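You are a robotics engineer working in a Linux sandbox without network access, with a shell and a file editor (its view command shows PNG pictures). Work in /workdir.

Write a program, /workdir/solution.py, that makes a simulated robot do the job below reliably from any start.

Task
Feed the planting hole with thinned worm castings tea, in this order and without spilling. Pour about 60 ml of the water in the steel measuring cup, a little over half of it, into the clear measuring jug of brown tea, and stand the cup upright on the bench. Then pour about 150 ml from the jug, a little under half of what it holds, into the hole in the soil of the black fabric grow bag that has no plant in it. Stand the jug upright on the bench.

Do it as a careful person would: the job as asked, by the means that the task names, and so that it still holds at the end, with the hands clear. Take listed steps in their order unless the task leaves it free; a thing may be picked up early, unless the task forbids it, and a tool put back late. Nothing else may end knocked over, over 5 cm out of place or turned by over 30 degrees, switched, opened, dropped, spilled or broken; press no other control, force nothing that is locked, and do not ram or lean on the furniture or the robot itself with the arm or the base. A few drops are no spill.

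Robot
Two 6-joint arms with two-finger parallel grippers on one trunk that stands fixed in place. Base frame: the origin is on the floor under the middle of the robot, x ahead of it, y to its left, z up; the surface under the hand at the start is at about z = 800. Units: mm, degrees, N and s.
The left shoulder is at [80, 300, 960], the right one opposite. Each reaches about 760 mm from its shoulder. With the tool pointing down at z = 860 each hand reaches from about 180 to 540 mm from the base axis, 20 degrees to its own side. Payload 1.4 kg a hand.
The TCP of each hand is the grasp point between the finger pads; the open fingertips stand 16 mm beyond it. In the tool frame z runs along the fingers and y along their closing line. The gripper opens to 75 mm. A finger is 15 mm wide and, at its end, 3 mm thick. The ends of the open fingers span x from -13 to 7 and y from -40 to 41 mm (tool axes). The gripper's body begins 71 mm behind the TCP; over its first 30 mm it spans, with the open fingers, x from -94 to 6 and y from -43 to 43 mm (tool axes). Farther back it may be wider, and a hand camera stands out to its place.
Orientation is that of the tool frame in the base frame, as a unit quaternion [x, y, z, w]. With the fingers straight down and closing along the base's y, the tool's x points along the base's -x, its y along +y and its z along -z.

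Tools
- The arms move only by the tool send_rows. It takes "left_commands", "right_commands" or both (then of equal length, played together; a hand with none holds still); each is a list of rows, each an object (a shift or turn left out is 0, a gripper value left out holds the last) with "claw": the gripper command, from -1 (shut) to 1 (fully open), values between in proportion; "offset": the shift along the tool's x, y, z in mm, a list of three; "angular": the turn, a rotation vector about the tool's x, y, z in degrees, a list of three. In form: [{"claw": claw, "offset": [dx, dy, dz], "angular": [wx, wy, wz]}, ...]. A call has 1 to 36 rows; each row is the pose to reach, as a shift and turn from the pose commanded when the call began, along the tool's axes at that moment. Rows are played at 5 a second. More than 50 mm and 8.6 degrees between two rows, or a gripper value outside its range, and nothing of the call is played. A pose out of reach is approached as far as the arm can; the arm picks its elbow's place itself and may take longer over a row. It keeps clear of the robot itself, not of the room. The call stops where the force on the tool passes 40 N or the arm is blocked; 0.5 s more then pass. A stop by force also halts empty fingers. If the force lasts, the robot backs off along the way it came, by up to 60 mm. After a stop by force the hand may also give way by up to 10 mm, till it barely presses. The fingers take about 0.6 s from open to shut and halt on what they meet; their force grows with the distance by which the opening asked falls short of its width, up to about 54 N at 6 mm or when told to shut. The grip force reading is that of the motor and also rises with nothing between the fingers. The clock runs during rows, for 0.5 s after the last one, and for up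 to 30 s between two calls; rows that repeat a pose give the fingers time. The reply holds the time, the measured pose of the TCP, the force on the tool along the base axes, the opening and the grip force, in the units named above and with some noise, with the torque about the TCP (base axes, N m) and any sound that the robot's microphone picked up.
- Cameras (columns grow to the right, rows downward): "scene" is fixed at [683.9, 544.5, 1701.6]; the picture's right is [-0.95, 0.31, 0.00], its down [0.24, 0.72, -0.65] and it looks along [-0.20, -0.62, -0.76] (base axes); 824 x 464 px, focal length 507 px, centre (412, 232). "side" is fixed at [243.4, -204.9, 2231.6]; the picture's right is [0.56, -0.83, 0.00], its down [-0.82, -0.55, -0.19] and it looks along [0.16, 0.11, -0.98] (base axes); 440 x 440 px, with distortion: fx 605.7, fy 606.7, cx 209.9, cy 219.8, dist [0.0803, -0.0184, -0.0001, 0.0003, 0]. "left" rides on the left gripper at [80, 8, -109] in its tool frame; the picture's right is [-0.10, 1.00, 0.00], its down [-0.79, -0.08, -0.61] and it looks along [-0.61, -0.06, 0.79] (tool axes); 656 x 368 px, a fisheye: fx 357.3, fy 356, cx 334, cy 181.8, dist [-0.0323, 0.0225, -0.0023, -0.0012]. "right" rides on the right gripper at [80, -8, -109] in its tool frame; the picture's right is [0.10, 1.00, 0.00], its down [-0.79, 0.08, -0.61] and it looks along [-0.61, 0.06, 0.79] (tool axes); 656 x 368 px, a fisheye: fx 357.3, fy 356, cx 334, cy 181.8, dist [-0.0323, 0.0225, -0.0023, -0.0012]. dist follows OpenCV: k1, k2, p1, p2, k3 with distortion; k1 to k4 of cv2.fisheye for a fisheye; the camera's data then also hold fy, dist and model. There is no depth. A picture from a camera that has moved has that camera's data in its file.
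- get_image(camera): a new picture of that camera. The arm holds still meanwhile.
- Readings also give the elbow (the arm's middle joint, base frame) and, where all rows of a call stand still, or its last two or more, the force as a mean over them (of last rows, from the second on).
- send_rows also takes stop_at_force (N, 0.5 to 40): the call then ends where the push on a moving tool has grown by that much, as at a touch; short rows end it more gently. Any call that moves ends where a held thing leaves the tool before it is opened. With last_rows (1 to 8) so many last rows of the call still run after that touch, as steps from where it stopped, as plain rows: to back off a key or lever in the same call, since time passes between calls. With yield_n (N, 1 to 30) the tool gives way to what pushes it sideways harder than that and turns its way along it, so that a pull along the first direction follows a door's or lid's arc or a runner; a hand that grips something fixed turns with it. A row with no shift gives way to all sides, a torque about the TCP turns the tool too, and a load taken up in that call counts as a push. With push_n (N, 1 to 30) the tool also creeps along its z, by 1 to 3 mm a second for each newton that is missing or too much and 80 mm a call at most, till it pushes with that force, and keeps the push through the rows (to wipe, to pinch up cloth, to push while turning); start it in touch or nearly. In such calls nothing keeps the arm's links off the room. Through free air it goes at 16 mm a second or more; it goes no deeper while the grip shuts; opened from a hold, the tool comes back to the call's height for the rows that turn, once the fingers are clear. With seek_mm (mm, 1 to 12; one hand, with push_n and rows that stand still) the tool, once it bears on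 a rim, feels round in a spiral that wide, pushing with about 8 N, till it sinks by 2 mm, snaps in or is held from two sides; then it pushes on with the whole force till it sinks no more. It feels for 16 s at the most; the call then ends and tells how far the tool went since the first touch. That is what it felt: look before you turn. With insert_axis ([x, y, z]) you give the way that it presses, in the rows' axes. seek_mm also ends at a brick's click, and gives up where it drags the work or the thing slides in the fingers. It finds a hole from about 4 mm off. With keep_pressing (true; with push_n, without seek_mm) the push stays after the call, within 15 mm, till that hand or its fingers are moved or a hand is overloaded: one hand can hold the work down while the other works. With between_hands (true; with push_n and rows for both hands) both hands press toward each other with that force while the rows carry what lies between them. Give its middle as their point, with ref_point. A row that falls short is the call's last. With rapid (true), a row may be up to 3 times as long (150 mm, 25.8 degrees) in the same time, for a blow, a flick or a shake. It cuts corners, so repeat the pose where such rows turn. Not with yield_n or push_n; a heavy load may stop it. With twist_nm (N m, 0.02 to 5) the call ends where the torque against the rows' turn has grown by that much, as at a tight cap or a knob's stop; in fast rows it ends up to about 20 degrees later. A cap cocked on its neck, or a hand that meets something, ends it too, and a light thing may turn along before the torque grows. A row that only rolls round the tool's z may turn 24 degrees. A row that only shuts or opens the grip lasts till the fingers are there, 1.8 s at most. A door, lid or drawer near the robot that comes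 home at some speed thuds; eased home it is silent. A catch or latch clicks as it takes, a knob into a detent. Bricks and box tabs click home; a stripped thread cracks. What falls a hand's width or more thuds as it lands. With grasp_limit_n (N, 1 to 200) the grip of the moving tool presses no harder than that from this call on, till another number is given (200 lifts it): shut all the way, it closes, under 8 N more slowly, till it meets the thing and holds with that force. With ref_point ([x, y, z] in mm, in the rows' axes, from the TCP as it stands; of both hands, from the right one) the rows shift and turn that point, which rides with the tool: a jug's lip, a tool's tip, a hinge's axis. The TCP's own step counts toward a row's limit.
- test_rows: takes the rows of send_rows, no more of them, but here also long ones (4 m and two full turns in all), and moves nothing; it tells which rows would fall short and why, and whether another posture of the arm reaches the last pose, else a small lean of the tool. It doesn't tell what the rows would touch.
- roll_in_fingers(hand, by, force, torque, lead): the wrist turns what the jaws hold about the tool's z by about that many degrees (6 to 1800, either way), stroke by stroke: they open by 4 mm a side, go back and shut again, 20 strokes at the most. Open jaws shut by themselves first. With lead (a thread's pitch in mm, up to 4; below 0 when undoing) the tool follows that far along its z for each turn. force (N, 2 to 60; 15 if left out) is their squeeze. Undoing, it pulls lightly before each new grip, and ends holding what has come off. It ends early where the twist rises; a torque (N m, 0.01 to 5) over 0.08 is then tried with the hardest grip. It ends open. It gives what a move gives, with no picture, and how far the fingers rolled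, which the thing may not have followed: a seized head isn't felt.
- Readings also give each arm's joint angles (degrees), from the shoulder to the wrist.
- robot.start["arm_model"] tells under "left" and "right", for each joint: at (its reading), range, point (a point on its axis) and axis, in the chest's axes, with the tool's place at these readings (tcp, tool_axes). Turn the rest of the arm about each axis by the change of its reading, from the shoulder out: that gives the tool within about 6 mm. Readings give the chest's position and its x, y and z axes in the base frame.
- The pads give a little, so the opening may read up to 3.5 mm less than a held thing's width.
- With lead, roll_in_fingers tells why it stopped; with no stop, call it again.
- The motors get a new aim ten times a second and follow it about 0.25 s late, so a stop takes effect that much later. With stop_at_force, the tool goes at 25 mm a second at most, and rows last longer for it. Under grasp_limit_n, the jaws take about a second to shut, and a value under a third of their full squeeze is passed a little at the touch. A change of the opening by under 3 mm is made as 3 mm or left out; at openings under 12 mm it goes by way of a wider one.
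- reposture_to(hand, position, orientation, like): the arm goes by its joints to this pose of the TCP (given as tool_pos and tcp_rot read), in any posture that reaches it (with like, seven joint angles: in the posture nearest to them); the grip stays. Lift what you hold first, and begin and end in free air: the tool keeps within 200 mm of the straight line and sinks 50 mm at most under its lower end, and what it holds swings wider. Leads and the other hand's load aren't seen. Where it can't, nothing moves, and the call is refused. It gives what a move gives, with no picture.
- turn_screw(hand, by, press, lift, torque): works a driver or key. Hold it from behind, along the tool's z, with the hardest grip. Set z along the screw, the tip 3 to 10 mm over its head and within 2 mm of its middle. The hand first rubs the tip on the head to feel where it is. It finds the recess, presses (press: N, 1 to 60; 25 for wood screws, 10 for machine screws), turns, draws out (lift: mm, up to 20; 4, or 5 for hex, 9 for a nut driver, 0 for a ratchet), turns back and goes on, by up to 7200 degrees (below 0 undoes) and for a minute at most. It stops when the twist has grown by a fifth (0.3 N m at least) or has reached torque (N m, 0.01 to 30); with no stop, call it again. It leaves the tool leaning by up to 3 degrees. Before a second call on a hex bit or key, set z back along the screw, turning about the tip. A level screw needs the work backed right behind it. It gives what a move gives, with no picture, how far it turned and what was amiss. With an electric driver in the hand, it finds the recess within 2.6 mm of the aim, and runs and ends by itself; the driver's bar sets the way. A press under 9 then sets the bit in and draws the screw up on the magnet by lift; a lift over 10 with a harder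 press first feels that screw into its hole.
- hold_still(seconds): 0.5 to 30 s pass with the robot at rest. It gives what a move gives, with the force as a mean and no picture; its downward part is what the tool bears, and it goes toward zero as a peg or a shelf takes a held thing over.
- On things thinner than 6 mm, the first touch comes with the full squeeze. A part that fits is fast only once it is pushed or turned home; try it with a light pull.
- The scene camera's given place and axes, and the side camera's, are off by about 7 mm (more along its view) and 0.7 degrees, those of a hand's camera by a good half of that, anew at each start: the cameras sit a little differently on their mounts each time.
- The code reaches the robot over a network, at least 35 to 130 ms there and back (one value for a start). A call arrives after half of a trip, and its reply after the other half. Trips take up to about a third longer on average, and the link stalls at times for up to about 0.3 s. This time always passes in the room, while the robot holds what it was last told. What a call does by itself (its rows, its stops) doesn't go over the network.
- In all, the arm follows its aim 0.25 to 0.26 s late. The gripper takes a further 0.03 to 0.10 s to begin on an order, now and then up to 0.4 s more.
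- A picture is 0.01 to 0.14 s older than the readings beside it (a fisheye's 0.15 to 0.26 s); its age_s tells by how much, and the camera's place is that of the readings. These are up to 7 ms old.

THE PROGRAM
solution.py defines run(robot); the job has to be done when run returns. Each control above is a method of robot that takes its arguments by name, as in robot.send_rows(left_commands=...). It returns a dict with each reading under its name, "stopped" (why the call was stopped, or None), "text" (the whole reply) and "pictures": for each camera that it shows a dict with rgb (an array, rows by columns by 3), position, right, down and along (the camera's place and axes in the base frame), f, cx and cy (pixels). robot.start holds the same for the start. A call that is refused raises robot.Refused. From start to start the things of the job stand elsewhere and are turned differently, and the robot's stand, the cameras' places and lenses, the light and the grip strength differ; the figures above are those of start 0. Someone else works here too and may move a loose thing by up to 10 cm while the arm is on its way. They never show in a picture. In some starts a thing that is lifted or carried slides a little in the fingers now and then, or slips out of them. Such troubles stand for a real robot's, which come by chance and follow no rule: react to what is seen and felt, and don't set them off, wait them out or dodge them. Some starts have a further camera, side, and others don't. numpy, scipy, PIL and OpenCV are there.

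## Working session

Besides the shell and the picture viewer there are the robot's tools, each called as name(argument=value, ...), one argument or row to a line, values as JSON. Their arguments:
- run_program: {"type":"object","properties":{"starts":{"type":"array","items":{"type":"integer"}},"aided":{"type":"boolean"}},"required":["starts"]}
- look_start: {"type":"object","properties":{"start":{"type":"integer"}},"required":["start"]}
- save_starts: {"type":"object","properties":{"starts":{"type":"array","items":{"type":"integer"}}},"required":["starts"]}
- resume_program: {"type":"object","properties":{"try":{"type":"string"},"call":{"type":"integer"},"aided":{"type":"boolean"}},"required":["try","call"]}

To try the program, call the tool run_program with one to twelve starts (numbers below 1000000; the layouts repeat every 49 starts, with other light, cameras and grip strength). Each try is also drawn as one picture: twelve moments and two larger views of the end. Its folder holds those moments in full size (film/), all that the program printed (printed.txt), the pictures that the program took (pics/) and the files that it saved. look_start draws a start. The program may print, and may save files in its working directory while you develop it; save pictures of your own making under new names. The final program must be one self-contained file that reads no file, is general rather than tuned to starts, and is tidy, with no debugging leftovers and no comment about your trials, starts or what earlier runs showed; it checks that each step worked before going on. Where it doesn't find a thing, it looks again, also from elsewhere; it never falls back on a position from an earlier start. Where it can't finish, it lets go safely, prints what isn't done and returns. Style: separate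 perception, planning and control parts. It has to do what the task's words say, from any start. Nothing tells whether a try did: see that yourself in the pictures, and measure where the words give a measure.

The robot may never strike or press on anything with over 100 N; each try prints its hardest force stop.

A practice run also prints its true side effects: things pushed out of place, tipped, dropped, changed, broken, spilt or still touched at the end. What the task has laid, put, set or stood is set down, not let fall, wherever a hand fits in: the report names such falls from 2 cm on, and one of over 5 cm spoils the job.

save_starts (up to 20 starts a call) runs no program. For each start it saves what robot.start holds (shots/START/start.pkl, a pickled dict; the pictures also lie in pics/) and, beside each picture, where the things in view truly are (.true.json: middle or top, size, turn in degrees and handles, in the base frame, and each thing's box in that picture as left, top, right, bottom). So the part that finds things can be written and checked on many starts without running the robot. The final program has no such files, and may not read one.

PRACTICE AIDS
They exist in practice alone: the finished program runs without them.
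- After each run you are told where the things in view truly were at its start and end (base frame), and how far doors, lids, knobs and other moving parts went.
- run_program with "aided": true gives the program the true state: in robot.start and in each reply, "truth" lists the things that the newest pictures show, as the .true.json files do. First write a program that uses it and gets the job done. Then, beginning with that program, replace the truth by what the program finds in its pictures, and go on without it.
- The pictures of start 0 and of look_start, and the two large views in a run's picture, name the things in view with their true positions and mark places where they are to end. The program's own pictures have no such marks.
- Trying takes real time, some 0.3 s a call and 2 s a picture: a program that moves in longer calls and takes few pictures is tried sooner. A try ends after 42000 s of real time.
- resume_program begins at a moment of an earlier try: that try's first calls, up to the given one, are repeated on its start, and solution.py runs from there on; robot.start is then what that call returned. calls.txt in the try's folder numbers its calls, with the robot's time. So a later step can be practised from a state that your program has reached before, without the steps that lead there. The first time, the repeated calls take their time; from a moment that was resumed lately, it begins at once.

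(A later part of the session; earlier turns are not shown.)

```bash
cd /workdir && cat src/f_control.py; sed -n 200,215p src/e_planning.py
```

```text
# ======================================================================================
# Control
# ======================================================================================

STIFFNESS = np.radians([80, 80, 80, 10, 10, 10])  # N m per degree
PLAY = np.array([0.2, 0.5, 0.3, 0.22, 0.3, 0.33])  # friction leaves each joint this far behind its command
MOST_ROWS = 36
EMPTY = 1.0  # shut fingers that read less than this hold nothing
SLID = 0.6  # a change of the opening by more than this tells that the held vessel has moved
WAVER = 4.0  # a shift or turn in the fingers has to be greater than this to be told from a picture
MOST_SLIDE = 24.0  # a vessel that has slid farther is stood down and taken anew
PARKED = np.array([10.0, -35, 90, 70, 0, 0])
CARRY, CREEP = 0.6, 0.25  # paces


def read_arm(arm, reply):
    reading = pose_of(Rotation.from_quat(reply[f"{arm.side}_tcp_rot"]).as_matrix(), reply[f"{arm.side}_tool_pos"])
    arm.q, arm.opening = arm.solve(reading, bias=0)[0], reply[f"{arm.side}_opening"]


class Drive:
    """Drives one arm along paths of joint angles, making up for its friction and its sag under a load."""

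    def __init__(self, robot, arm):
        self.robot, self.arm, self.side = robot, arm, arm.side
        self.weight = 0.0  # the load that the commands allow for
        self.slack = np.zeros(6)  # which way each joint last went, -1 to 1
        self.trim = np.zeros(6)
        self.sent, self.aim = arm.tool(arm.q, bias=0), arm.q

    @property
    def tool(self):
        return self.arm.tool(self.arm.q)

    @property
    def holding(self):
        return self.arm.held is not None and self.arm.opening > EMPTY

    def _sag(self, q, weight):
        held = self.arm.held
        if not self.holding:
            return 0.0
        centre = place(inverse(held.grip), [(0, 0, 0.3 * held.shape.height)])[0]
        return self.arm.torques(q, weight, centre) / STIFFNESS

    def _send(self, commands, claws=None):
        rows = []
        for k, command in enumerate(commands):
            step = inverse(self.sent) @ command
            rows.append({"offset": step[:3, 3].tolist(),
                         "angular": Rotation.from_matrix(step[:3, :3]).as_rotvec(degrees=True).tolist()})
            if claws is not None:
                rows[-1]["claw"] = float(claws[k])
        reply = self.robot.send_rows(**{f"{self.side}_commands": rows})
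        self.sent = commands[-1]
        read_arm(self.arm, reply)
        if reply["stopped"]:
            self.wait(1.5)
            self.aim, self.slack, self.trim = self.arm.q, np.zeros(6), np.zeros(6)
            self.sent = self.arm.tool(self.aim + self._sag(self.aim, self.weight), bias=0)
            raise Trouble(f"the {self.side} arm was stopped: {reply['stopped']}")

    def _play(self, aims, weights, trims):
        if self.arm.held and not self.holding:
            raise Trouble(f"the {self.arm.held.shape.name} is not in the fingers")
        slacks = []
        for step in np.diff(np.vstack([self.aim, aims]), axis=0):
            self.slack = np.clip(self.slack + step / (1.5 * PLAY), -1, 1)
            slacks.append(self.slack)
        self.aim, self.weight, self.trim = aims[-1], weights[-1], trims[-1]
        self._send(self.arm.tool(aims + PLAY * slacks + trims + self._sag(aims, weights), bias=0))

    def follow(self, path, pace=1.0, weight=None, seconds=0.6):
        """Go along a path, easing in and out, while the load allowed for changes to `weight`."""
        path = np.vstack([self.aim, path])
        tools = self.arm.tool(path)
        steps = np.maximum(length(np.diff(tools[:, :3, 3], axis=0)) / 36, angle_between(tools[:-1], tools[1:]) / 5.5)
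        progress = np.r_[0, np.cumsum(steps / pace + 1e-6)]
        rows = max(1.5 * progress[-1], 5 * seconds)
        calls = int(np.ceil(rows / MOST_ROWS))
        time = np.linspace(0, 1, int(np.ceil(rows / calls)) + 1)[1:]
        before, after, trim = self.weight, self.weight if weight is None else weight, self.trim
        fading = min(progress[-1] * pace / 5, 1)
        for call in range(calls):
            done = (call + time ** 2 * (3 - 2 * time)) / calls
            self._play(resample(path, progress, done * progress[-1]), before + (after - before) * done,
                       trim * (1 - fading * done[:, None]))

    def settle(self, within=2.5):
        """Trim the command until the joints are where they are meant to be."""
        for _ in range(4):
            wanted = self.arm.tool(self.aim)
            if length(wanted[:3, 3] - self.tool[:3, 3]) < within and angle_between(wanted, self.tool) < within / 3:
                return
            trims = self.trim + np.linspace(0.25, 1, 4)[:, None] * np.clip(self.aim - self.arm.q, -2, 2)
            self._play(np.tile(self.aim, (4, 1)), np.full(4, self.weight), trims)

    def relax(self):
        """Command the joints to where they are, so that the arm stops pushing."""
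        commands = np.linspace(self.arm.solve(self.sent, bias=0)[0], self.arm.q, 6)[1:]
        self.aim, self.weight, self.slack, self.trim = self.arm.q, 0.0, np.zeros(6), np.zeros(6)
        self._send(self.arm.tool(commands, bias=0))

    def wait(self, seconds):
        read_arm(self.arm, self.robot.hold_still(seconds=seconds))

    def grip(self, opening, step=8.0):
        """Bring the fingers to an opening, by at least `step` a row."""
        rows = max(int(abs(opening - self.arm.opening) / step), 1)
        claws = np.linspace(self.arm.opening, opening, rows + 1)[1:] * 2 / FULL_OPENING - 1
        self._send([self.sent] * rows, np.clip(claws, -1, 1))


class Eyes:
    """The robot's cameras."""

    def __init__(self, robot, *arms):
        self.robot, self.arms = robot, {arm.side: arm for arm in arms}
        self.cameras = {name: Camera(name, data, self.arms.get(name)) for name, data in robot.start["pictures"].items()}
        self.fixed = [name for name in self.cameras if name not in self.arms]

    def snap(self, name, reply=None):
        rgb = (reply or self.robot.get_image(camera=name))["pictures"][name]["rgb"]
        balls = [arm.balls(arm.q) for arm in self.arms.values()]
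        return Picture(self.cameras[name], rgb, *(np.concatenate(part) for part in zip(*balls)))


class Hand(Drive):
    """The moves of one hand through the room."""

    def __init__(self, robot, arm, planner, eyes):
        super().__init__(robot, arm)
        self.planner, self.eyes, self.other = planner, eyes, None
        self.firm_grip, self.firm_opening = np.eye(4), FULL_OPENING  # when the fingers shut
        self.seen_opening = FULL_OPENING  # when the grip last showed

    def try_move(self, goal):
        path = plan_path(self.arm, self.aim, goal, self.planner.room(self.arm), self.arm.held)
        if path is not None:
            self.follow(path, CARRY if self.arm.held else 1.0)
        return path is not None

    def move(self, goal):
        if not self.try_move(goal):
            self.other.park()
            if not self.try_move(goal):
                raise Trouble(f"no free way for the {self.side} arm")
        self.settle()

    def park(self):
        if self.arm.held is None:
            self.try_move(PARKED * [-self.arm.sign, 1, 1, 1, 1, 1])

    def slide(self, tool, pace=CREEP, **options):
        self.follow(straight_path(self.arm, blend(self.arm.tool(self.aim), tool)), pace, **options)

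    def back_off(self, distance=STANDOFF):
        """Draw the fingers back along their length, as far as there is room for the arm."""
        q, leeway = self.arm.solve(self.arm.tool(self.aim) @ shift(0, 0, -np.arange(0, distance + 1, 10)))
        gaps = self.planner.room(self.arm).gaps(*self.arm.balls(q))[:, :-2 * len(FINGER_BALLS)].min(-1)
        free = (leeway > min(1, leeway[0] - 1)) & (gaps > min(0, gaps[0] - 3))
        self.follow(q[np.logical_and.accumulate(free)], 0.4)

    def see_grip(self):
        """Update how the vessel sits in the fingers, if the hand's camera shows that."""
        held = self.arm.held
        grip = seen_grip(self.eyes.snap(self.side), held.shape, self.tool, held.grip)
        if grip is not None:
            self.seen_opening = self.arm.opening
            if max(angle_between(grip, held.grip), length(grip[:3, 3] - held.grip[:3, 3])) > WAVER:
                held.grip = grip

    def check_grip(self):
        """The fingers come closer together as the curved wall slides towards their tips."""
        self.see_grip()
        if (self.arm.opening < 0.6 * self.firm_opening or abs(self.arm.opening - self.seen_opening) > 2 * SLID
                or length(self.arm.held.grip[:3, 3] - self.firm_grip[:3, 3]) > MOST_SLIDE):
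            raise Trouble(f"the {self.arm.held.shape.name} has slid in the fingers")

    def lift(self, held, volume):
        """Shut the fingers on a vessel and raise it just clear of the bench."""
        self.grip(0, step=3.5)
        self.arm.held, self.firm_grip = held, held.grip
        self.firm_opening = self.seen_opening = self.arm.opening
        self.slide(LIFT @ held.origin @ held.grip, weight=held.shape.weight + WATER_WEIGHT * volume, seconds=4)
        self.settle()
        self.check_grip()

    def carry(self, pose):
        goal, leeway = self.arm.solve(pose @ self.arm.held.grip)
        if leeway < 0:
            raise Trouble(f"the {self.side} arm cannot reach with the {self.arm.held.shape.name}")
        self.move(goal)

    def set_down(self, pose):
        """Lower the held vessel onto its place until the bench holds the hand up, and let go."""
        self.carry(LIFT @ pose)
        self.see_grip()
        tool = pose @ self.arm.held.grip
        self.slide(shift(0, 0, 48) @ tool)
        self.settle(1.5)
        for height in range(40, -9, -8):
            self.slide(shift(0, 0, height) @ tool, seconds=0.8)
            if self.tool[2, 3] > tool[2, 3] + height + 14:
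                break
        self.slide(shift(0, 0, self.tool[2, 3] - tool[2, 3] - 7) @ tool, weight=0.0, seconds=3)
        self.let_go()

    def let_go(self):
        held = self.arm.held
        self.planner.scene.put(held.shape, held.pose(self.tool), gently=self.holding)
        self.arm.held = None
        self.relax()
        self.grip(held.shape.straddle, step=3.5)
        self.back_off()

    @property
    def tilt(self):
        return tilt_of(self.arm.held.pose(self.tool))

    def tip(self, pour, end, rate, weight=None):
        """Tip the held vessel about its lip, at `rate` degrees a second."""
        start = tilt_of(self.arm.held.pose(self.arm.tool(self.aim)))
        tools = pour.pose(np.linspace(start, end, 12)) @ self.arm.held.grip
        self.follow(straight_path(self.arm, tools), CARRY, weight, seconds=max(abs(end - start) / rate, 0.6))

    def dose(self, pour, dosing):
        """Tip the held vessel for one go, and back; the go is cut short if it slides in the fingers."""
        shape = self.arm.held.shape
        begin, end, amount = dosing.next_go()
        self.check_grip()
        try:
            self.tip(pour, begin - 7, 8)
            self.check_grip()
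            self.tip(pour, begin - 4, 2)
            self.settle()
            self.planner.scene.refill(dosing.in_jug(amount), spread=6)
            dosing.reached, tilt, opening = begin, end - 1.5, self.arm.opening
            self.tip(pour, tilt, 4, shape.weight + WATER_WEIGHT * (dosing.content - amount))
            for moment in range(10):
                dosing.reached = self.tilt
                if abs(self.arm.opening - opening) > SLID:
                    break
                if 0 < moment < 5 and self.tilt < end - 0.3:
                    tilt += 0.8 * (end - self.tilt)
                    self.tip(pour, tilt, 2)
                self.wait(0.5)
        finally:
            self.tip(pour, shape.tilts[0], 10)


    def __getitem__(self, k):
        return Pour(self.lip[k], self.spot[k], self.heading[k], self.dip)


def pour_ease(arm, pours, grips, shape, room):
    """Ease of each pour with its grip, at the worst of its tilts."""
    poses = np.array([pours.pose(tilt) for tilt in shape.tilts])
    score = np.minimum(2.5 * arm.solve(poses @ grips)[1].min(0), AMPLE)
    for pose in poses:
        live = score > 0
        score[live] = np.minimum.reduce([score[live], ease(arm, pose[live] @ grips[live], room, 0.0),
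                                         room.gaps(place(pose[live], shape.skin)).min(-1) + 25])
    return score


def cup_pours(arm, grips, jug, room):
```

```bash
cd /workdir && cat src/g_job.py; cat dev/hooks.py; cat dev/build.sh dev/sub.py dev/tr.sh dev/data.py
```

```text
# ======================================================================================
# Looking: moving the cameras to where they can see
# ======================================================================================

class Lookout:
    def __init__(self, eyes, planner, left, right):
        self.eyes, self.planner, self.scene = eyes, planner, planner.scene
        self.left, self.right = left, right
        self.views = {side: Views.sample(eyes.cameras[side]) for side in eyes.arms}
        self.visited = {side: [] for side in eyes.arms}
        self.gauged = None  # the posture that the standing jug was last read from, and where it showed

    def examine(self, name, shapes, reply=None):
        """Take a picture and update these things from it; gives those that it showed."""
        picture = self.eyes.snap(name, reply)
        self.scene.pictures.append(picture)
        return [shape for shape in shapes if self.scene.look_for(picture, shape)]

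    def go_view(self, hand, views, merit, fresh=True):
        """Bring a hand to the best of these views, favouring near ones and, if `fresh`, ones unlike its last."""
        if hand.arm.opening < FULL_OPENING - 5:
            hand.grip(FULL_OPENING)
        merit = merit - length(views.q - hand.arm.q) / 6 - np.abs(views.q[:, 5]) / 10
        if fresh and self.visited[hand.side]:
            merit += length(views.q[:, None] - self.visited[hand.side][-4:]).min(1).clip(max=70)
        for best in np.argsort(-merit)[:4]:
            if hand.try_move(views.q[best]):
                self.visited[hand.side].append(views.q[best])
                hand.wait(0.6)
                return True
        return False

    def look(self, hand, shape):
        """Look at a standing vessel from a new place, taking in the other too if it can; tells whether it showed."""
        others = self.planner.standing(JUG if shape is CUP else CUP)
        for ranges in (STEEP_VIEW, WIDE_VIEW) if shape is CUP else (WIDE_VIEW,):
            views, merit = self.planner.views_of(shape, self.views[hand.side], ranges)
            if len(views) < 5:
                continue
            for other in others:
                merit += 30 * views.framing(self.planner.landmarks(other), *WIDE_VIEW).all(-1)
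            if shape is JUG:
                merit += 30 * views.framing(place(self.planner.pose(JUG), circle(85, 100, 6))).mean(-1)
            if self.go_view(hand, views, merit):
                return shape in self.examine(hand.side, [shape] + others)
        return False

    def search(self, shape):
        """Look over the bench, where a thing is likeliest first, until it shows."""
        hand = self.left if self.right.arm.held else self.right
        known = self.scene.things.get(shape)
        x, y = grid(np.arange(230, 700, 35), np.arange(-560, 300, 35))
        spots = shift(x, y, BENCH + shape.cone.top)
        odds = np.exp(-0.5 * (length(spots[:, :2, 3] - (known.position[:2] if known else (430, -180))) / 150) ** 2)
        spots = place(spots, circle(shape.rim + 15, 0, 4))
        others = self.planner.standing(JUG) if shape is CUP else []
        for _ in range(8):
            views = self.views[hand.side]
            views = views[views.framing(spots[odds.argmax()], *WIDE_VIEW).all(-1)]
            views, gaps = views.roomy(self.planner.room(hand.arm))
            covered = views.framing(spots.reshape(-1, 3), (250, 560), (45, 90))
            covered = covered.reshape(len(views), len(spots), 4).all(-1)
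            gain = covered @ odds
            odds[odds.argmax()] *= 0.3
            if len(views) and self.go_view(hand, views, gaps / 2 + 200 * gain / (gain.max() + 1e-9)):
                if shape in self.examine(hand.side, others + [shape]):
                    return
                odds[covered[length(views.q - self.visited[hand.side][-1]).argmin()]] *= 0.15
        raise Trouble(f"the {shape.name} was not found standing on the bench")

    def find(self, hand, shape):
        if not self.look(hand, shape) and not self.look(hand, shape):
            self.search(shape)

    def locate(self, hand, shape):
        """Look at a vessel until its position and its yaw are sure."""
        for _ in range(8):
            self.find(hand, shape)
            if len(self.scene.sightings_of(shape)) >= 2 and self.scene.orient(shape) > SURE_YAW:
                return
        raise Trouble(f"the {shape.name}'s handle was not made out")

    def survey(self):
        """Find the three things, and learn from looks at them how each arm is off."""
        for hand in (self.right, self.left):
            hand.back_off(110)
            hand.park()
        for name in self.eyes.fixed:
            self.examine(name, (BAG, JUG))
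        for shape in (BAG, JUG):
            if shape not in self.scene.things:
                self.search(shape)
        self.look(self.right, JUG)
        self.search(CUP)
        for hand in (self.right, self.left):
            for shape in (JUG, CUP, JUG, CUP, JUG):
                self.look(hand, shape)
            if hand is self.right:
                self.locate(hand, CUP)
            hand.park()
        if self.scene.orient(JUG) < SURE_YAW:
            self.locate(self.right, JUG)

    def go_watch(self, hand, postures, fresh):
        """Bring a hand's camera to where it sees the tea from the side, clear of the other arm's postures."""
        for ranges in (LEVEL_VIEW, WIDE_VIEW):
            if self.go_view(hand, *self.planner.views_of(JUG, self.views[hand.side], ranges, postures), fresh):
                return

    def watch(self, hand, postures):
        """Have a hand's camera watch the standing jug, and see that it shows."""
        for attempt in range(3):
            self.go_watch(hand, postures, fresh=attempt > 0)
            if self.examine(hand.side, [JUG]):
                return
        raise Trouble("the jug does not show where it was")

    def confirm(self, hand, shape, pose):
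        """Where a vessel that a hand is about to take shows, if that is near this pose; else None."""
        if shape is CUP:
            clarity, seen = fit_cup(self.eyes.snap(hand.side), pose, pose, (6, 6, 3, 1, 1, 0, 3))
            if clarity < 0.42 + apart(seen, pose) / 100:
                return None
            return shift(*(seen - pose)[:2, 3] / 2, 0) @ pose
        shown = any(self.examine(name, [JUG]) for name in [hand.other.side] + self.eyes.fixed)
        return self.planner.pose(JUG) if shown and apart(self.planner.pose(JUG), pose) < MOVED else None

    def read_level(self, hand, postures, volumes):
        """The volume in the jug, which is about between these two, as a hand's camera sees it."""
        pose = self.planner.pose(JUG)
        for _ in range(4):
            hand.wait(2)
            stand, freedom = pose[:3, 3], WELL_SEEN if self.planner.standing(JUG) else LIFTED
            if freedom is WELL_SEEN and self.gauged and length(self.gauged[0] - hand.arm.q) < 0.5:
                stand, freedom = self.gauged[1], UNMOVED
            tea = self.scene.gauge(self.eyes.snap(hand.side), stand, min(volumes) - 15, max(volumes) + 15, freedom)
            if tea is not None:
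                if freedom is WELL_SEEN and length(tea.position[:2] - pose[:2, 3]) > 1.5 * MOVED:
                    break
                self.gauged = hand.arm.q, tea.stand.value
                return tea_volume(tea.top.value[0])
            self.go_watch(hand, postures, fresh=True)
        raise Trouble("the tea's level could not be read")

    def take_stock(self):
        """The volume in the standing jug, from a few looks at its side."""
        self.find(self.right, JUG)
        for _ in range(3):
            self.go_watch(self.right, (), fresh=True)
            self.examine(self.right.side, [JUG])
        return self.scene.tea


# ======================================================================================
# The job
# ======================================================================================

MOST_GOES, MOST_ATTEMPTS = 7, 8


class Job:
    def __init__(self, robot):
        self.robot, self.scene = robot, Scene()
        arms = Arm("left"), Arm("right")
        self.planner = Planner(self.scene, *arms)
        for arm in arms:
            read_arm(arm, robot.start)
        self.eyes = Eyes(robot, *arms)
        self.left, self.right = (Hand(robot, arm, self.planner, self.eyes) for arm in arms)
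        self.left.other, self.right.other = self.right, self.left
        self.lookout = Lookout(self.eyes, self.planner, self.left, self.right)
        self.water = Dosing(CUP, wanted=60, tolerance=5, caution=24)
        self.tea = Dosing(JUG, wanted=150, tolerance=10, caution=65)
        self.doubted = None  # a pose at which a vessel did not show to the hand that came for it

    def take(self, hand, shape, grip, volume):
        """Grip a vessel, if it is still where it was seen, and lift it."""
        pose = self.planner.pose(shape)
        seen_again = self.doubted is not None and apart(self.doubted, pose) < MOVED / 2
        postures = hand.arm.solve(pose @ np.array([grip @ BACKED, grip]))[0]
        if shape is JUG:
            hand.park()
            self.lookout.watch(hand.other, postures)
            if apart(self.planner.pose(JUG), pose) > MOVED:
                raise Trouble("the jug is not where it was")
        hand.grip(shape.straddle)
        hand.move(postures[0])
        for stage in (grip @ BACKED, grip):
            hand.slide(pose @ stage)
            hand.wait(0.5)
            seen = self.lookout.confirm(hand, shape, pose)
            if seen is not None:
                pose = seen
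                hand.slide(pose @ stage)
            elif not seen_again:
                self.doubted = self.planner.pose(shape)
                raise Trouble(f"the {shape.name} does not show where it was")
            hand.settle(1.5)
        self.doubted = None
        hand.lift(Held(shape, grip, pose), volume)

    def measure(self, dosing, watcher, postures=()):
        most = 0 if dosing.reached is None else 0.8 * dosing.content
        dosing.record(self.lookout.read_level(watcher, postures, (dosing.in_jug(), dosing.in_jug(most))))
        self.scene.refill(dosing.in_jug())

    def catch_up(self, dosing):
        """Note what the jug holds before a pour, or after a go that was broken off."""
        if dosing.zero is None:
            dosing.start = self.scene.tea
        elif dosing.reached is not None:
            dosing.recount(self.lookout.take_stock())

    def add_water(self):
        """Pour from the held cup into the jug, while the other hand's camera reads the level."""
        hand, watcher, water = self.right, self.left, self.water
        self.lookout.locate(watcher, JUG)
        jug, pour = self.planner.pose(JUG), self.planner.pour(hand.arm)
        postures = hand.arm.solve(pour.pose(np.array(CUP.tilts)) @ hand.arm.held.grip)[0]
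        self.lookout.watch(watcher, postures)
        if apart(self.planner.pose(JUG), jug) > MOVED:
            raise Trouble("the jug is not where it was")
        hand.move(postures[0])
        self.measure(water, watcher, postures)
        water.lag = None
        for _ in range(MOST_GOES):
            if water.finished:
                return
            hand.dose(pour, water)
            self.measure(water, watcher, postures)
        raise Trouble("too little water has run")

    def bring_jug(self, pose, grip):
        self.take(self.right, JUG, grip, self.scene.tea)
        self.left.park()
        self.right.set_down(pose)
        self.right.park()
        self.lookout.locate(self.left, JUG)

    def fetch_cup(self):
        better = self.planner.jug_for_cup()
        if better:
            self.bring_jug(*better)
            self.left.park()
            self.lookout.locate(self.right, CUP)
        score, grip = self.planner.cup_grip(self.planner.pose(JUG))
        if score < 0:
            raise Trouble("the cup cannot be brought to the jug")
        self.take(self.right, CUP, grip, self.water.content)

    def thin_tea(self):
        self.catch_up(self.water)
        if not self.water.finished:
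            self.fetch_cup()
            self.add_water()
            self.left.park()
            self.right.set_down(self.planner.cup_stand())
        self.lookout.locate(self.right, CUP)

    def fetch_jug(self):
        """Get the jug into the left hand, by way of the right one if need be."""
        self.lookout.locate(self.right, JUG)
        pose, grip, bringing = self.planner.jug_route()
        if bringing is not None:
            self.bring_jug(pose, bringing)
            grip = self.planner.jug_route(direct=True)[1]
        self.take(self.left, JUG, grip, self.scene.tea)

    def pour_tea(self):
        """Pour from the held jug into the hole; between the goes, the level is read over the bare bench."""
        hand, watcher, tea = self.left, self.right, self.tea
        self.catch_up(tea)
        self.lookout.go_watch(watcher, (), fresh=False)
        self.measure(tea, watcher)
        tea.lag = None
        for _ in range(MOST_GOES):
            if tea.finished:
                return
            for name in self.eyes.fixed:
                self.lookout.examine(name, [BAG])
            pour = self.planner.pour(hand.arm)
            hand.carry(pour.pose(JUG.tilts[0]))
            hand.dose(pour, tea)
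            hand.check_grip()
            hand.carry(LIFT @ hand.arm.held.origin)
            hand.check_grip()
            hand.slide(LIFT @ hand.arm.held.origin @ hand.arm.held.grip, seconds=1.5)
            self.measure(tea, watcher)
        raise Trouble("too little tea has run")

    def feed_hole(self):
        tea = self.tea
        self.catch_up(tea)
        if not tea.finished:
            self.fetch_jug()
            self.pour_tea()
            self.left.set_down(self.left.arm.held.origin)
            self.left.park()
            self.scene.refill(tea.in_jug(), spread=3)
            tea.recount(self.lookout.take_stock())
        if tea.done < tea.wanted - 2 * tea.tolerance:
            raise Trouble("too little tea has run")

    def free_hands(self):
        """Stand down what the hands hold, and draw them back."""
        for hand in (self.right, self.left):
            if hand.holding:
                hand.other.park()
                hand.set_down(self.planner.stand(hand.arm))
            elif hand.arm.held:
                hand.let_go()
            else:
                hand.back_off()
        for hand in (self.right, self.left):
            hand.park()

    def recover(self):
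        """Get back to empty hands, and find the vessels anew."""
        for hand in (self.right, self.left):
            if hand.holding:
                for shape in self.planner.standing(CUP, JUG):
                    self.lookout.look(hand.other, shape)
        self.free_hands()
        for shape in self.planner.standing(CUP, JUG):
            self.lookout.locate(self.right, shape)

    def attempt(self, *moves):
        """Make these moves in turn; tells whether they all worked."""
        try:
            for move in moves:
                move()
        except (Trouble, self.robot.Refused) as trouble:
            print(f"Held up: {trouble}.")
            return False
        return True

    def do(self):
        steps = [("finding the things", self.lookout.survey),
                 ("adding the water to the tea and standing the cup", self.thin_tea),
                 ("pouring the tea into the hole and standing the jug", self.feed_hole)]
        for name in self.eyes.fixed:
            self.lookout.examine(name, (BAG, JUG), self.robot.start)
        while steps:
            step = steps[0][1]
            if not (self.attempt(step) or any(self.attempt(self.recover, step) for _ in range(MOST_ATTEMPTS))):
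                any(self.attempt(self.free_hands) for _ in range(3))
                print("Not done:", "; ".join(words for words, _ in steps) + ".")
                break
            steps.pop(0)
        self.attempt(self.right.park, self.left.park)
        print(f"Water added: {self.water.done:.0f} ml. Tea poured: {self.tea.done:.0f} ml.")


def run(robot):
    Job(robot).do()


# ---------------- dev hooks (not part of the final program)
import pickle, time, traceback, functools
np.set_printoptions(precision=1, suppress=True, linewidth=200)
LOG, OUT, STATE = [], [], {"t": 0, "truth": {}}
def say(*w):
    OUT.append(f"{STATE['t']:6.1f} " + " ".join(f"{x:.1f}" if isinstance(x, float) else str(x) for x in w))
class Spy:
    def __init__(s, r): s.r, s.start, s.Refused = r, r.start, r.Refused; s.see(r.start)
    def see(s, rep):
        STATE["t"] = rep.get("time", STATE["t"])
        for t in rep.get("truth") or []:
            old = STATE["truth"].get(t["name"]); STATE["truth"][t["name"]] = t
            job = STATE.get("job"); held = {h.arm.held.shape.name: h.arm for h in (job.left, job.right) if h.arm.held} if job else {}
            name = t["name"].split()[-1]
            if old and "centre" in t and name not in held and (length(np.subtract(old["centre"], t["centre"])) > 6 or abs(wrap(old.get("yaw", 0) - t.get("yaw", 0))) > 6):
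                say("** MOVED", t["name"], old["centre"], old.get("yaw"), "->", t["centre"], t.get("yaw"), "tilt", t.get("tilt"), "tcp", rep.get("left_tool_pos"), rep.get("right_tool_pos"))
            if name in held and "left_tcp_rot" in rep and t["name"].startswith("measuring"):
                h = held[name]; rd = pose_of(Rotation.from_quat(rep[f"{h.side}_tcp_rot"]).as_matrix(), rep[f"{h.side}_tool_pos"])
                rel = inverse(true_frame(t, h.held.pose(h.tool(h.solve(rd, bias=0)[0])))) @ h.tool(h.solve(rd, bias=0)[0]); last = STATE.get("rel")
                if last and last[0] is h.held and (rel[2, 3] - last[1][2, 3] > 7.5 or angle_between(rel, last[1]) > 9):
                    say("** SLID", name, rel[:3, 3] - last[1][:3, 3], Rotation.from_matrix(last[1][:3, :3].T @ rel[:3, :3]).as_rotvec(degrees=True), "opening", rep[f"{h.side}_opening"])
                STATE["rel"] = (h.held, rel)
        odd = [(k, rep[k]) for k in rep if "reach" in k or "sound" in k or "short" in k or (k == "stopped" and rep[k])]
        if odd: say("!!", odd)
        return rep
    def __getattr__(s, n): return lambda **k: s.see(getattr(s.r, n)(**k))
def true_frame(t, near=None):
    from scipy.optimize import least_squares
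    if "bag" in t["name"]: return shift(t["centre"][0], t["centre"][1], 800)
    mid, handle = {"measuring cup": ((43.5, 0, 26), (91.5, 0, 51)), "measuring jug": ((15.1, 0, 72.3), (96.3, 0, 80))}[t["name"]]
    size = np.array(t["size"]); corners = np.stack(grid(*[(-a / 2, a / 2) for a in size]), -1)
    def res(v):
        R = nudge(np.r_[0, 0, 0, v])
        return np.r_[R[:3, :3] @ np.subtract(handle, mid) - np.subtract(t["handles"][0], t["centre"]), wrap(bearing(R[:3, 0]) - t["yaw"]) * np.hypot(*R[:2, 0]), tilt_of(R) - t["tilt"],
                     0.5 * (np.ptp(place(R, corners)[:, 2]) - np.ptp(t["foot_top_z"]))]
    fits = sorted((least_squares(res, Rotation.from_matrix((turn("z", t["yaw"]) @ turn("z", a) @ turn("y", t["tilt"] + .1) @ turn("z", -a))[:3, :3]).as_rotvec(degrees=True)) for a in (45, 135, 225, 315)), key=lambda f: f.cost)
    if near is not None: fits = sorted([f for f in fits if f.cost < fits[0].cost + 1.5], key=lambda f: angle_between(nudge(np.r_[0, 0, 0, f.x]), near))
    return nudge(np.r_[t["centre"], fits[0].x]) @ shift(*-np.array(mid))
def truth_of(shape): return STATE["truth"].get({"cup": "measuring cup", "jug": "measuring jug", "bag": "open grow bag"}[shape.name])
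def tr(shape, believed=None):
    t = truth_of(shape)
    if not t: return ""
    P = true_frame(t, believed)
    if believed is None: return f"TRUE {P[:3, 3]} yaw {t['yaw']} tilt {t['tilt']}"
    top = [(0, 0, shape.height)]
    return f"ERR top {(place(P, top) - place(believed, top))[0]} rot {Rotation.from_matrix(P[:3, :3] @ believed[:3, :3].T).as_rotvec(degrees=True)} tilt {t['tilt']}"
def traced(cls, name, after=None):
    f = getattr(cls, name)
    @functools.wraps(f)
    def g(self, *a, **k):
        t0 = time.process_time(); r = f(self, *a, **k)
        say(name, *[getattr(x, "side", None) or getattr(x, "name", None) or "" for x in a], after(self, r, *a) if after else "", f"({time.process_time() - t0:.0f}s)")
        return r
    setattr(cls, name, g)
def thing_text(sc, sh):
    t = sc.things.get(sh)
    return t and f"{t.position[:2]} yaw {t.yaw:.0f} top {t.top.value[0]:.1f} n{len(sc.sightings_of(sh))} strain {sc._strain():.0f} {tr(sh) or ''}"
_snap = Eyes.snap
def snap(self, name, reply=None):
    reply = reply or self.robot.get_image(camera=name)
    p = _snap(self, name, reply)
    p.index = len(LOG); arms = list(self.arms.values())
    LOG.append(dict(cam=name, tag=f"{STATE['t']:.0f}s", pic=dict(reply["pictures"][name], rgb=cv2.imencode(".jpg", reply["pictures"][name]["rgb"][..., ::-1], [cv2.IMWRITE_JPEG_QUALITY, 97, cv2.IMWRITE_JPEG_SAMPLING_FACTOR, cv2.IMWRITE_JPEG_SAMPLING_FACTOR_444])[1]), q={a.side: a.q for a in arms},
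                    opening={a.side: a.opening for a in arms}, pose=p.pose(), truth=dict(STATE["truth"])))
    for a in arms:
        if a.held: LOG[-1].update(grip=a.held.grip, holder=a.side, tool=a.tool(a.q), **({"held": a.held.shape.name} if a.side == name else {}))
    return p
Eyes.snap = snap
def note(*w):
    job = STATE["job"]
    for h in (job.left, job.right):
        if h.arm.held:
            if STATE["truth"]: job.eyes.snap(h.side)
            w += (f"pic {len(LOG) - 1} open {h.arm.opening}", tr(h.arm.held.shape, h.arm.held.pose(h.tool)))
    say(*w)
def before(cls, name, g):
    f = getattr(cls, name)
    def h(self, *a, **k):
        g(self, *a); return f(self, *a, **k)
    setattr(cls, name, h)
before(Hand, "tip", lambda s, pour, end, rate, *a: rate == 10 and note("pouring", float(s.tilt)))
before(Hand, "dose", lambda s, pour, d: note("go", *map(float, d.next_go()), pour.spot, pour.heading))
before(Hand, "let_go", lambda s: note("down"))
before(Lookout, "confirm", lambda s, hand, sh, pose: sh is JUG and STATE["truth"] and (s.eyes.snap(hand.side), LOG[-1].update(believed=pose, tool=hand.tool), say("own pic", len(LOG) - 1, tr(JUG, pose))))
_look_for = Scene.look_for
def look_for(self, p, sh):
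    old = self.things.get(sh); r = _look_for(self, p, sh)
    say("  pic", p.index, p.camera.name, sh.name, "MISS" if not r else ("NEW " if self.things[sh] is not old else "") + thing_text(self, sh)); return r
Scene.look_for = look_for
_orient = Scene.orient
def orient(self, sh):
    r = _orient(self, sh); key = (sh.name, len(self.sightings_of(sh)), self.things[sh].yaw)
    if STATE.get(sh.name) != key: say("orient", *key, f"margin {r:.2f}")
    STATE[sh.name] = key; return r
Scene.orient = orient
_trace = trace
def trace(*a, **k):
    r = _trace(*a, **k); STATE.setdefault("traced", []).append(r); return r
before(Scene, "gauge", lambda *a: STATE.update(traced=[]))
def gauge_text(s, r, p, *a):
    m, g = max(STATE["traced"], key=lambda x: x[0])
    return f"pic {p.index} {'ok' if r else 'BAD'} merit {m:.2f} vis {g.visible:.2f} size {g.size:.0f} {tea_volume(g.thing.top.value[0]):.1f} ml {g.thing.stand.value[:3] - a[0][:3]}"
traced(Scene, "gauge", gauge_text)
traced(Dosing, "record", lambda s, r, *a: f"{s.shape.name} done {s.done:.1f} lag {s.lag or 0:.1f}")
def logged_fit(f, sh):
    def g(p, pose, *a):
        t0 = time.process_time(); m, P = f(p, pose, *a)
        say("fit", sh.name, "pic", p.index, f"{m:.2f}", (P - pose)[:3, 3], f"ang {angle_between(P, pose):.0f} tilt {tilt_of(pose):.1f}>{tilt_of(P):.1f} ({time.process_time() - t0:.1f}s)"); return m, P
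    return g
fit_cup, fit_jug = logged_fit(fit_cup, CUP), logged_fit(fit_jug, JUG)
traced(Dosing, "recount", lambda s, r, v: f"{s.shape.name} {v:.1f} done {s.done:.1f}")
_read_arm = read_arm
def read_arm(arm, reply):
    o = arm.opening; _read_arm(arm, reply)
    if arm.held and abs(o - arm.opening) > 0.35: say("opening", arm.side, o, arm.opening, f"tilt {tilt_of(arm.held.pose(arm.tool(arm.q))):.0f}", traceback.extract_stack()[-6].name)
_slide = Hand.slide
def slide(self, tool, *a, **k):
    _slide(self, tool, *a, **k)
    if k.get("seconds") == 0.8: STATE.setdefault("feel", []).append(round(self.tool[2, 3] - tool[2, 3]))
    elif "feel" in STATE: say("feel", STATE.pop("feel"))
Hand.slide = slide
traced(Drive, "grip", lambda s, r, *a: f"{s.side} {s.arm.opening} {tr(CUP) or ''} {tr(JUG) or ''}")
traced(Job, "take", lambda s, r, h, sh, *a: note("lifted") or f"grip az {bearing(h.arm.held.grip[:3, 3]):.0f} lean {180 - tilt_of(h.arm.held.grip):.0f} q {h.arm.q}")
traced(Hand, "set_down", lambda s, r, p: f"{p[:2, 3]} yaw {bearing(p[:3, 0]):.0f}")
traced(Planner, "jug_route", lambda s, r, *a: f"{r[0][:2, 3]} yaw {bearing(r[0][:3, 0]):.0f} carry {r[2] is not None}")
_plan_path = plan_path
def plan_path(arm, a, b, room, held=None):
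    r = _plan_path(arm, a, b, room, held)
    if r is None: say("  NO PATH", arm.side, a, b)
    return r
before(Job, "do", lambda s: STATE.update(job=s))
_print = print
def print(*w, **k): say("PRINT", *w); _print(*w, **k)
_run = run
def run(robot):
    try: _run(Spy(robot))
    except BaseException: say(traceback.format_exc()); _print(traceback.format_exc().splitlines()[-1])
    finally:
        _print(*[l[:130] for l in OUT if "** MOVED" in l or "!!" in l][:3], f"slides {sum('SLID' in l for l in OUT)}", sep="\n")
        open("trace.txt", "w").write("\n".join(OUT)); pickle.dump(LOG, open("log.pkl", "wb"))
#!/bin/sh
cd /workdir; if [ "$1" = final ]; then cat src/[a-z]_*.py > solution.py; else cat src/[a-z]_*.py dev/hooks.py > solution.py; fi
python3 -c "import ast;ast.parse(open('solution.py').read())"
def sub(f,a,b):
    f={'a':'a_geometry','b':'b_robot','c':'c_shapes','d':'d_perception','e':'e_planning','f':'f_control','g':'g_job'}.get(f,f)
    f='/workdir/dev/hooks.py' if f=='h' else '/workdir/src/'+f+'.py'
    s=open(f).read(); assert s.count(a)==1,(f,a,s.count(a)); open(f,'w').write(s.replace(a,b))
def between(f,a,b,new):
    f='/workdir/src/'+f+'.py';s=open(f).read();i=s.index(a);j=s.index(b,i) if b else len(s);open(f,'w').write(s[:i]+new+s[j:])
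#!/bin/sh
# tr.sh RUN pattern [width]
grep -E "$2" /workdir/runs/$1/trace.txt | sed 's/  */ /g; s/ (0s)//' | cut -c1-${3:-150}
exec(open('/workdir/dev/load.py').read())
def rig(st):
    arms={h:Arm(h) for h in ('left','right')}
    for h in arms: arms[h].q=arms[h].solve(read_pose(st,h),0)[0]
    cams={n:Camera(n,d,arms.get(n)) for n,d in st['pictures'].items()}
    return arms,cams
def mkpic(arms,cams,name,d,st):
    qs={h:arms[h].solve(read_pose(st,h),0)[0] for h in arms}
    B=[arms[h].balls(qs[h],st[h+'_opening']) for h in arms]
    for h in arms: arms[h].q=qs[h]
    return Picture(cams[name],d['rgb'],np.vstack([b[0] for b in B]),np.concatenate([b[1] for b in B]))
def dataset(run):
    s=int(run.split('start')[1]);arms,cams=rig(start(s%49));L=pickle.load(open(run+'/log.pkl','rb'))
    return arms,cams,[mkpic(arms,cams,e['cam'],e['pic'],e['st']) for e in L],truth(s%49)
def true_things(T):
    out={}
    for sh,n in ((CUP,'measuring cup'),(JUG,'measuring jug')):
        if n in T: out[sh]=Thing(sh,true_pose(T[n])[:3,3]);out[sh].yaw=T[n]['yaw']
    out[BAG]=Thing(BAG,[*T['open grow bag']['centre'][:2],800]);return out
def show(p,things=(),gamma=.8):
    im=(np.clip(p.rgb[...,::-1]*.9,0,1)**gamma*255).astype(np.uint8).copy();im[p.free==0,0]=160
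    for t in things:
        _,_,px,n,v=t.outline(p,36)
        for a,b in zip(px[v],n[v]): cv2.line(im,tuple(a.round().astype(int).tolist()),tuple((a+4*b).round().astype(int).tolist()),(0,255,0),1)
    return im
_s=open('/workdir/dev/hooks.py').read()
exec(_s[_s.index('def true_frame'):_s.index('def truth_of')])
NAMES={CUP:'measuring cup',JUG:'measuring jug',BAG:'open grow bag'}
def logged(run):
    """Pictures of a hooked run, each with the camera pose believed at the time; .e is the log entry."""
    from logs import read_log;L=read_log(run);arms={h:Arm(h) for h in ('left','right')};cams={};out=[]
    for i,e in enumerate(L):
        n=e['cam']
        for h in arms: arms[h].q=e['q'][h]
        if n not in cams: cams[n]=Camera(n,e['pic'],arms.get(n))
        B=[arms[h].balls(e['q'][h],e['opening'][h]) for h in arms]
        p=Picture(cams[n],e['pic']['rgb'],np.vstack([b[0] for b in B]),np.concatenate([b[1] for b in B]))
        p.pose=(lambda P:(lambda:P))(e['pose']);p.e=e;p.index=i;out.append(p)
    return out
def tpose(p,shape): return true_frame(p.e['truth'][NAMES[shape]])
```

```bash
cd /workdir; cat dev/t_plan.py; ls runs | tail -30 | tr '\n' ' '; ls dev
```

```text
exec(open('/workdir/dev/data.py').read())
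from types import SimpleNamespace as NS
for s in map(int,sys.argv[1:]):
    st=start(s);arms,cams=rig(st);sc=Scene();T=truth(s)
    sc.things=true_things(T)
    if len(sc.things)<3: print(s,'missing truth');continue
    bx=sc.things[BAG].position[0];by=sc.things[BAG].position[1]
    sc.bare=lambda p:(p[...,0]>bx-250)&(p[...,0]<bx+170)&(p[...,1]>by-680)
    sc.sightings=[NS(thing=sc.things[CUP])]
    L,R=arms['left'],arms['right'];P=Planner(sc,L,R)
    for a in (L,R): a.q=PARKED*[-a.sign,1,1,1,1,1]
    out=[s]
    try:
        t=time.time();b=P.jug_for_cup()
        if b: sc.put(JUG,b[0],True);out+=['FIRST',b[0][:2,3].round(),'%.0fs'%(time.time()-t)]
        g=P.cup_grip(P.pose(JUG))[1];c=P.pose(CUP);out+=['cup az %.0f lean %.0f ease %.0f'%(bearing(g[:3,3]),180-tilt_of(g),taking_ease(R,(c@g)[None],CUP,P.room(without=[CUP]))[0])]
        R.q=R.solve(LIFT@c@g)[0];R.held=Held(CUP,g,c)
        P.pour(R);out+=['pour %.0f'%cup_pours(R,g[None],P.pose(JUG),P.room())[2].max()]
        c2=P.cup_stand();R.held=None;sc.put(CUP,c2,True);R.q=PARKED*[-1,1,1,1,1,1]
        j=P.pose(JUG);pose,g,b=P.jug_route();room=P.room(without=[JUG])
        if b is not None: out+=['| bring %.0f %.0f d %.0f lean %.0f'%(*taking_ease(R,np.array([j,pose])@b,JUG,room),apart(j,pose),180-tilt_of(b))]
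        out+=['at',pose[:2,3].round(),round(bearing(pose[:3,0])),'| left az %.0f lean %.0f ease %.0f q3 %.0f'%(bearing(g[:3,3]),180-tilt_of(g),taking_ease(L,(pose@g)[None],JUG,room)[0],L.solve(pose@g)[0][2])]
        L.q=L.solve(LIFT@pose@g)[0];L.held=Held(JUG,g,pose);p=P.pour(L)
        out+=['worth %.0f'%jug_pours(L,g[None],P.pose(BAG),P.room())[2].max(),'head',p.heading,p.spot[2]-800]
    except Trouble as t: out+=[t]
    print(*out,flush=True)
017_start30 017_start34 017_start37 017_start48 017_start8 018_start1 019_start1 019_start100 019_start111 019_start12 019_start122 019_start133 019_start27 019_start3 019_start34 019_start8 020_start1 021_start12 022_start12 023_start12 024_start12 025_start12 026_start1 026_start12 026_start2 026_start20 026_start27 026_start3 026_start34 026_start8 armfit.py
bagmoves.py
build.sh
crops.py
data.py
e1.py
e2.py
e3.py
e4.py
filmcrop.py
fit.py
hooks.py
levels.py
lib0.py
load.py
logs.py
marks.py
mont.py
pick.py
show.py
src_ctx5
sub.py
summ.py
t_cupcal.py
t_held.py
t_hook.py
t_hover.py
t_marks0.py
t_marks1.py
t_marks2.py
t_marks3.py
t_plan.py
t_plan2.py
t_yaw.py
tr.sh
util.py
x1.py
x2.py
x3.py
x4.py
zoom.py
```

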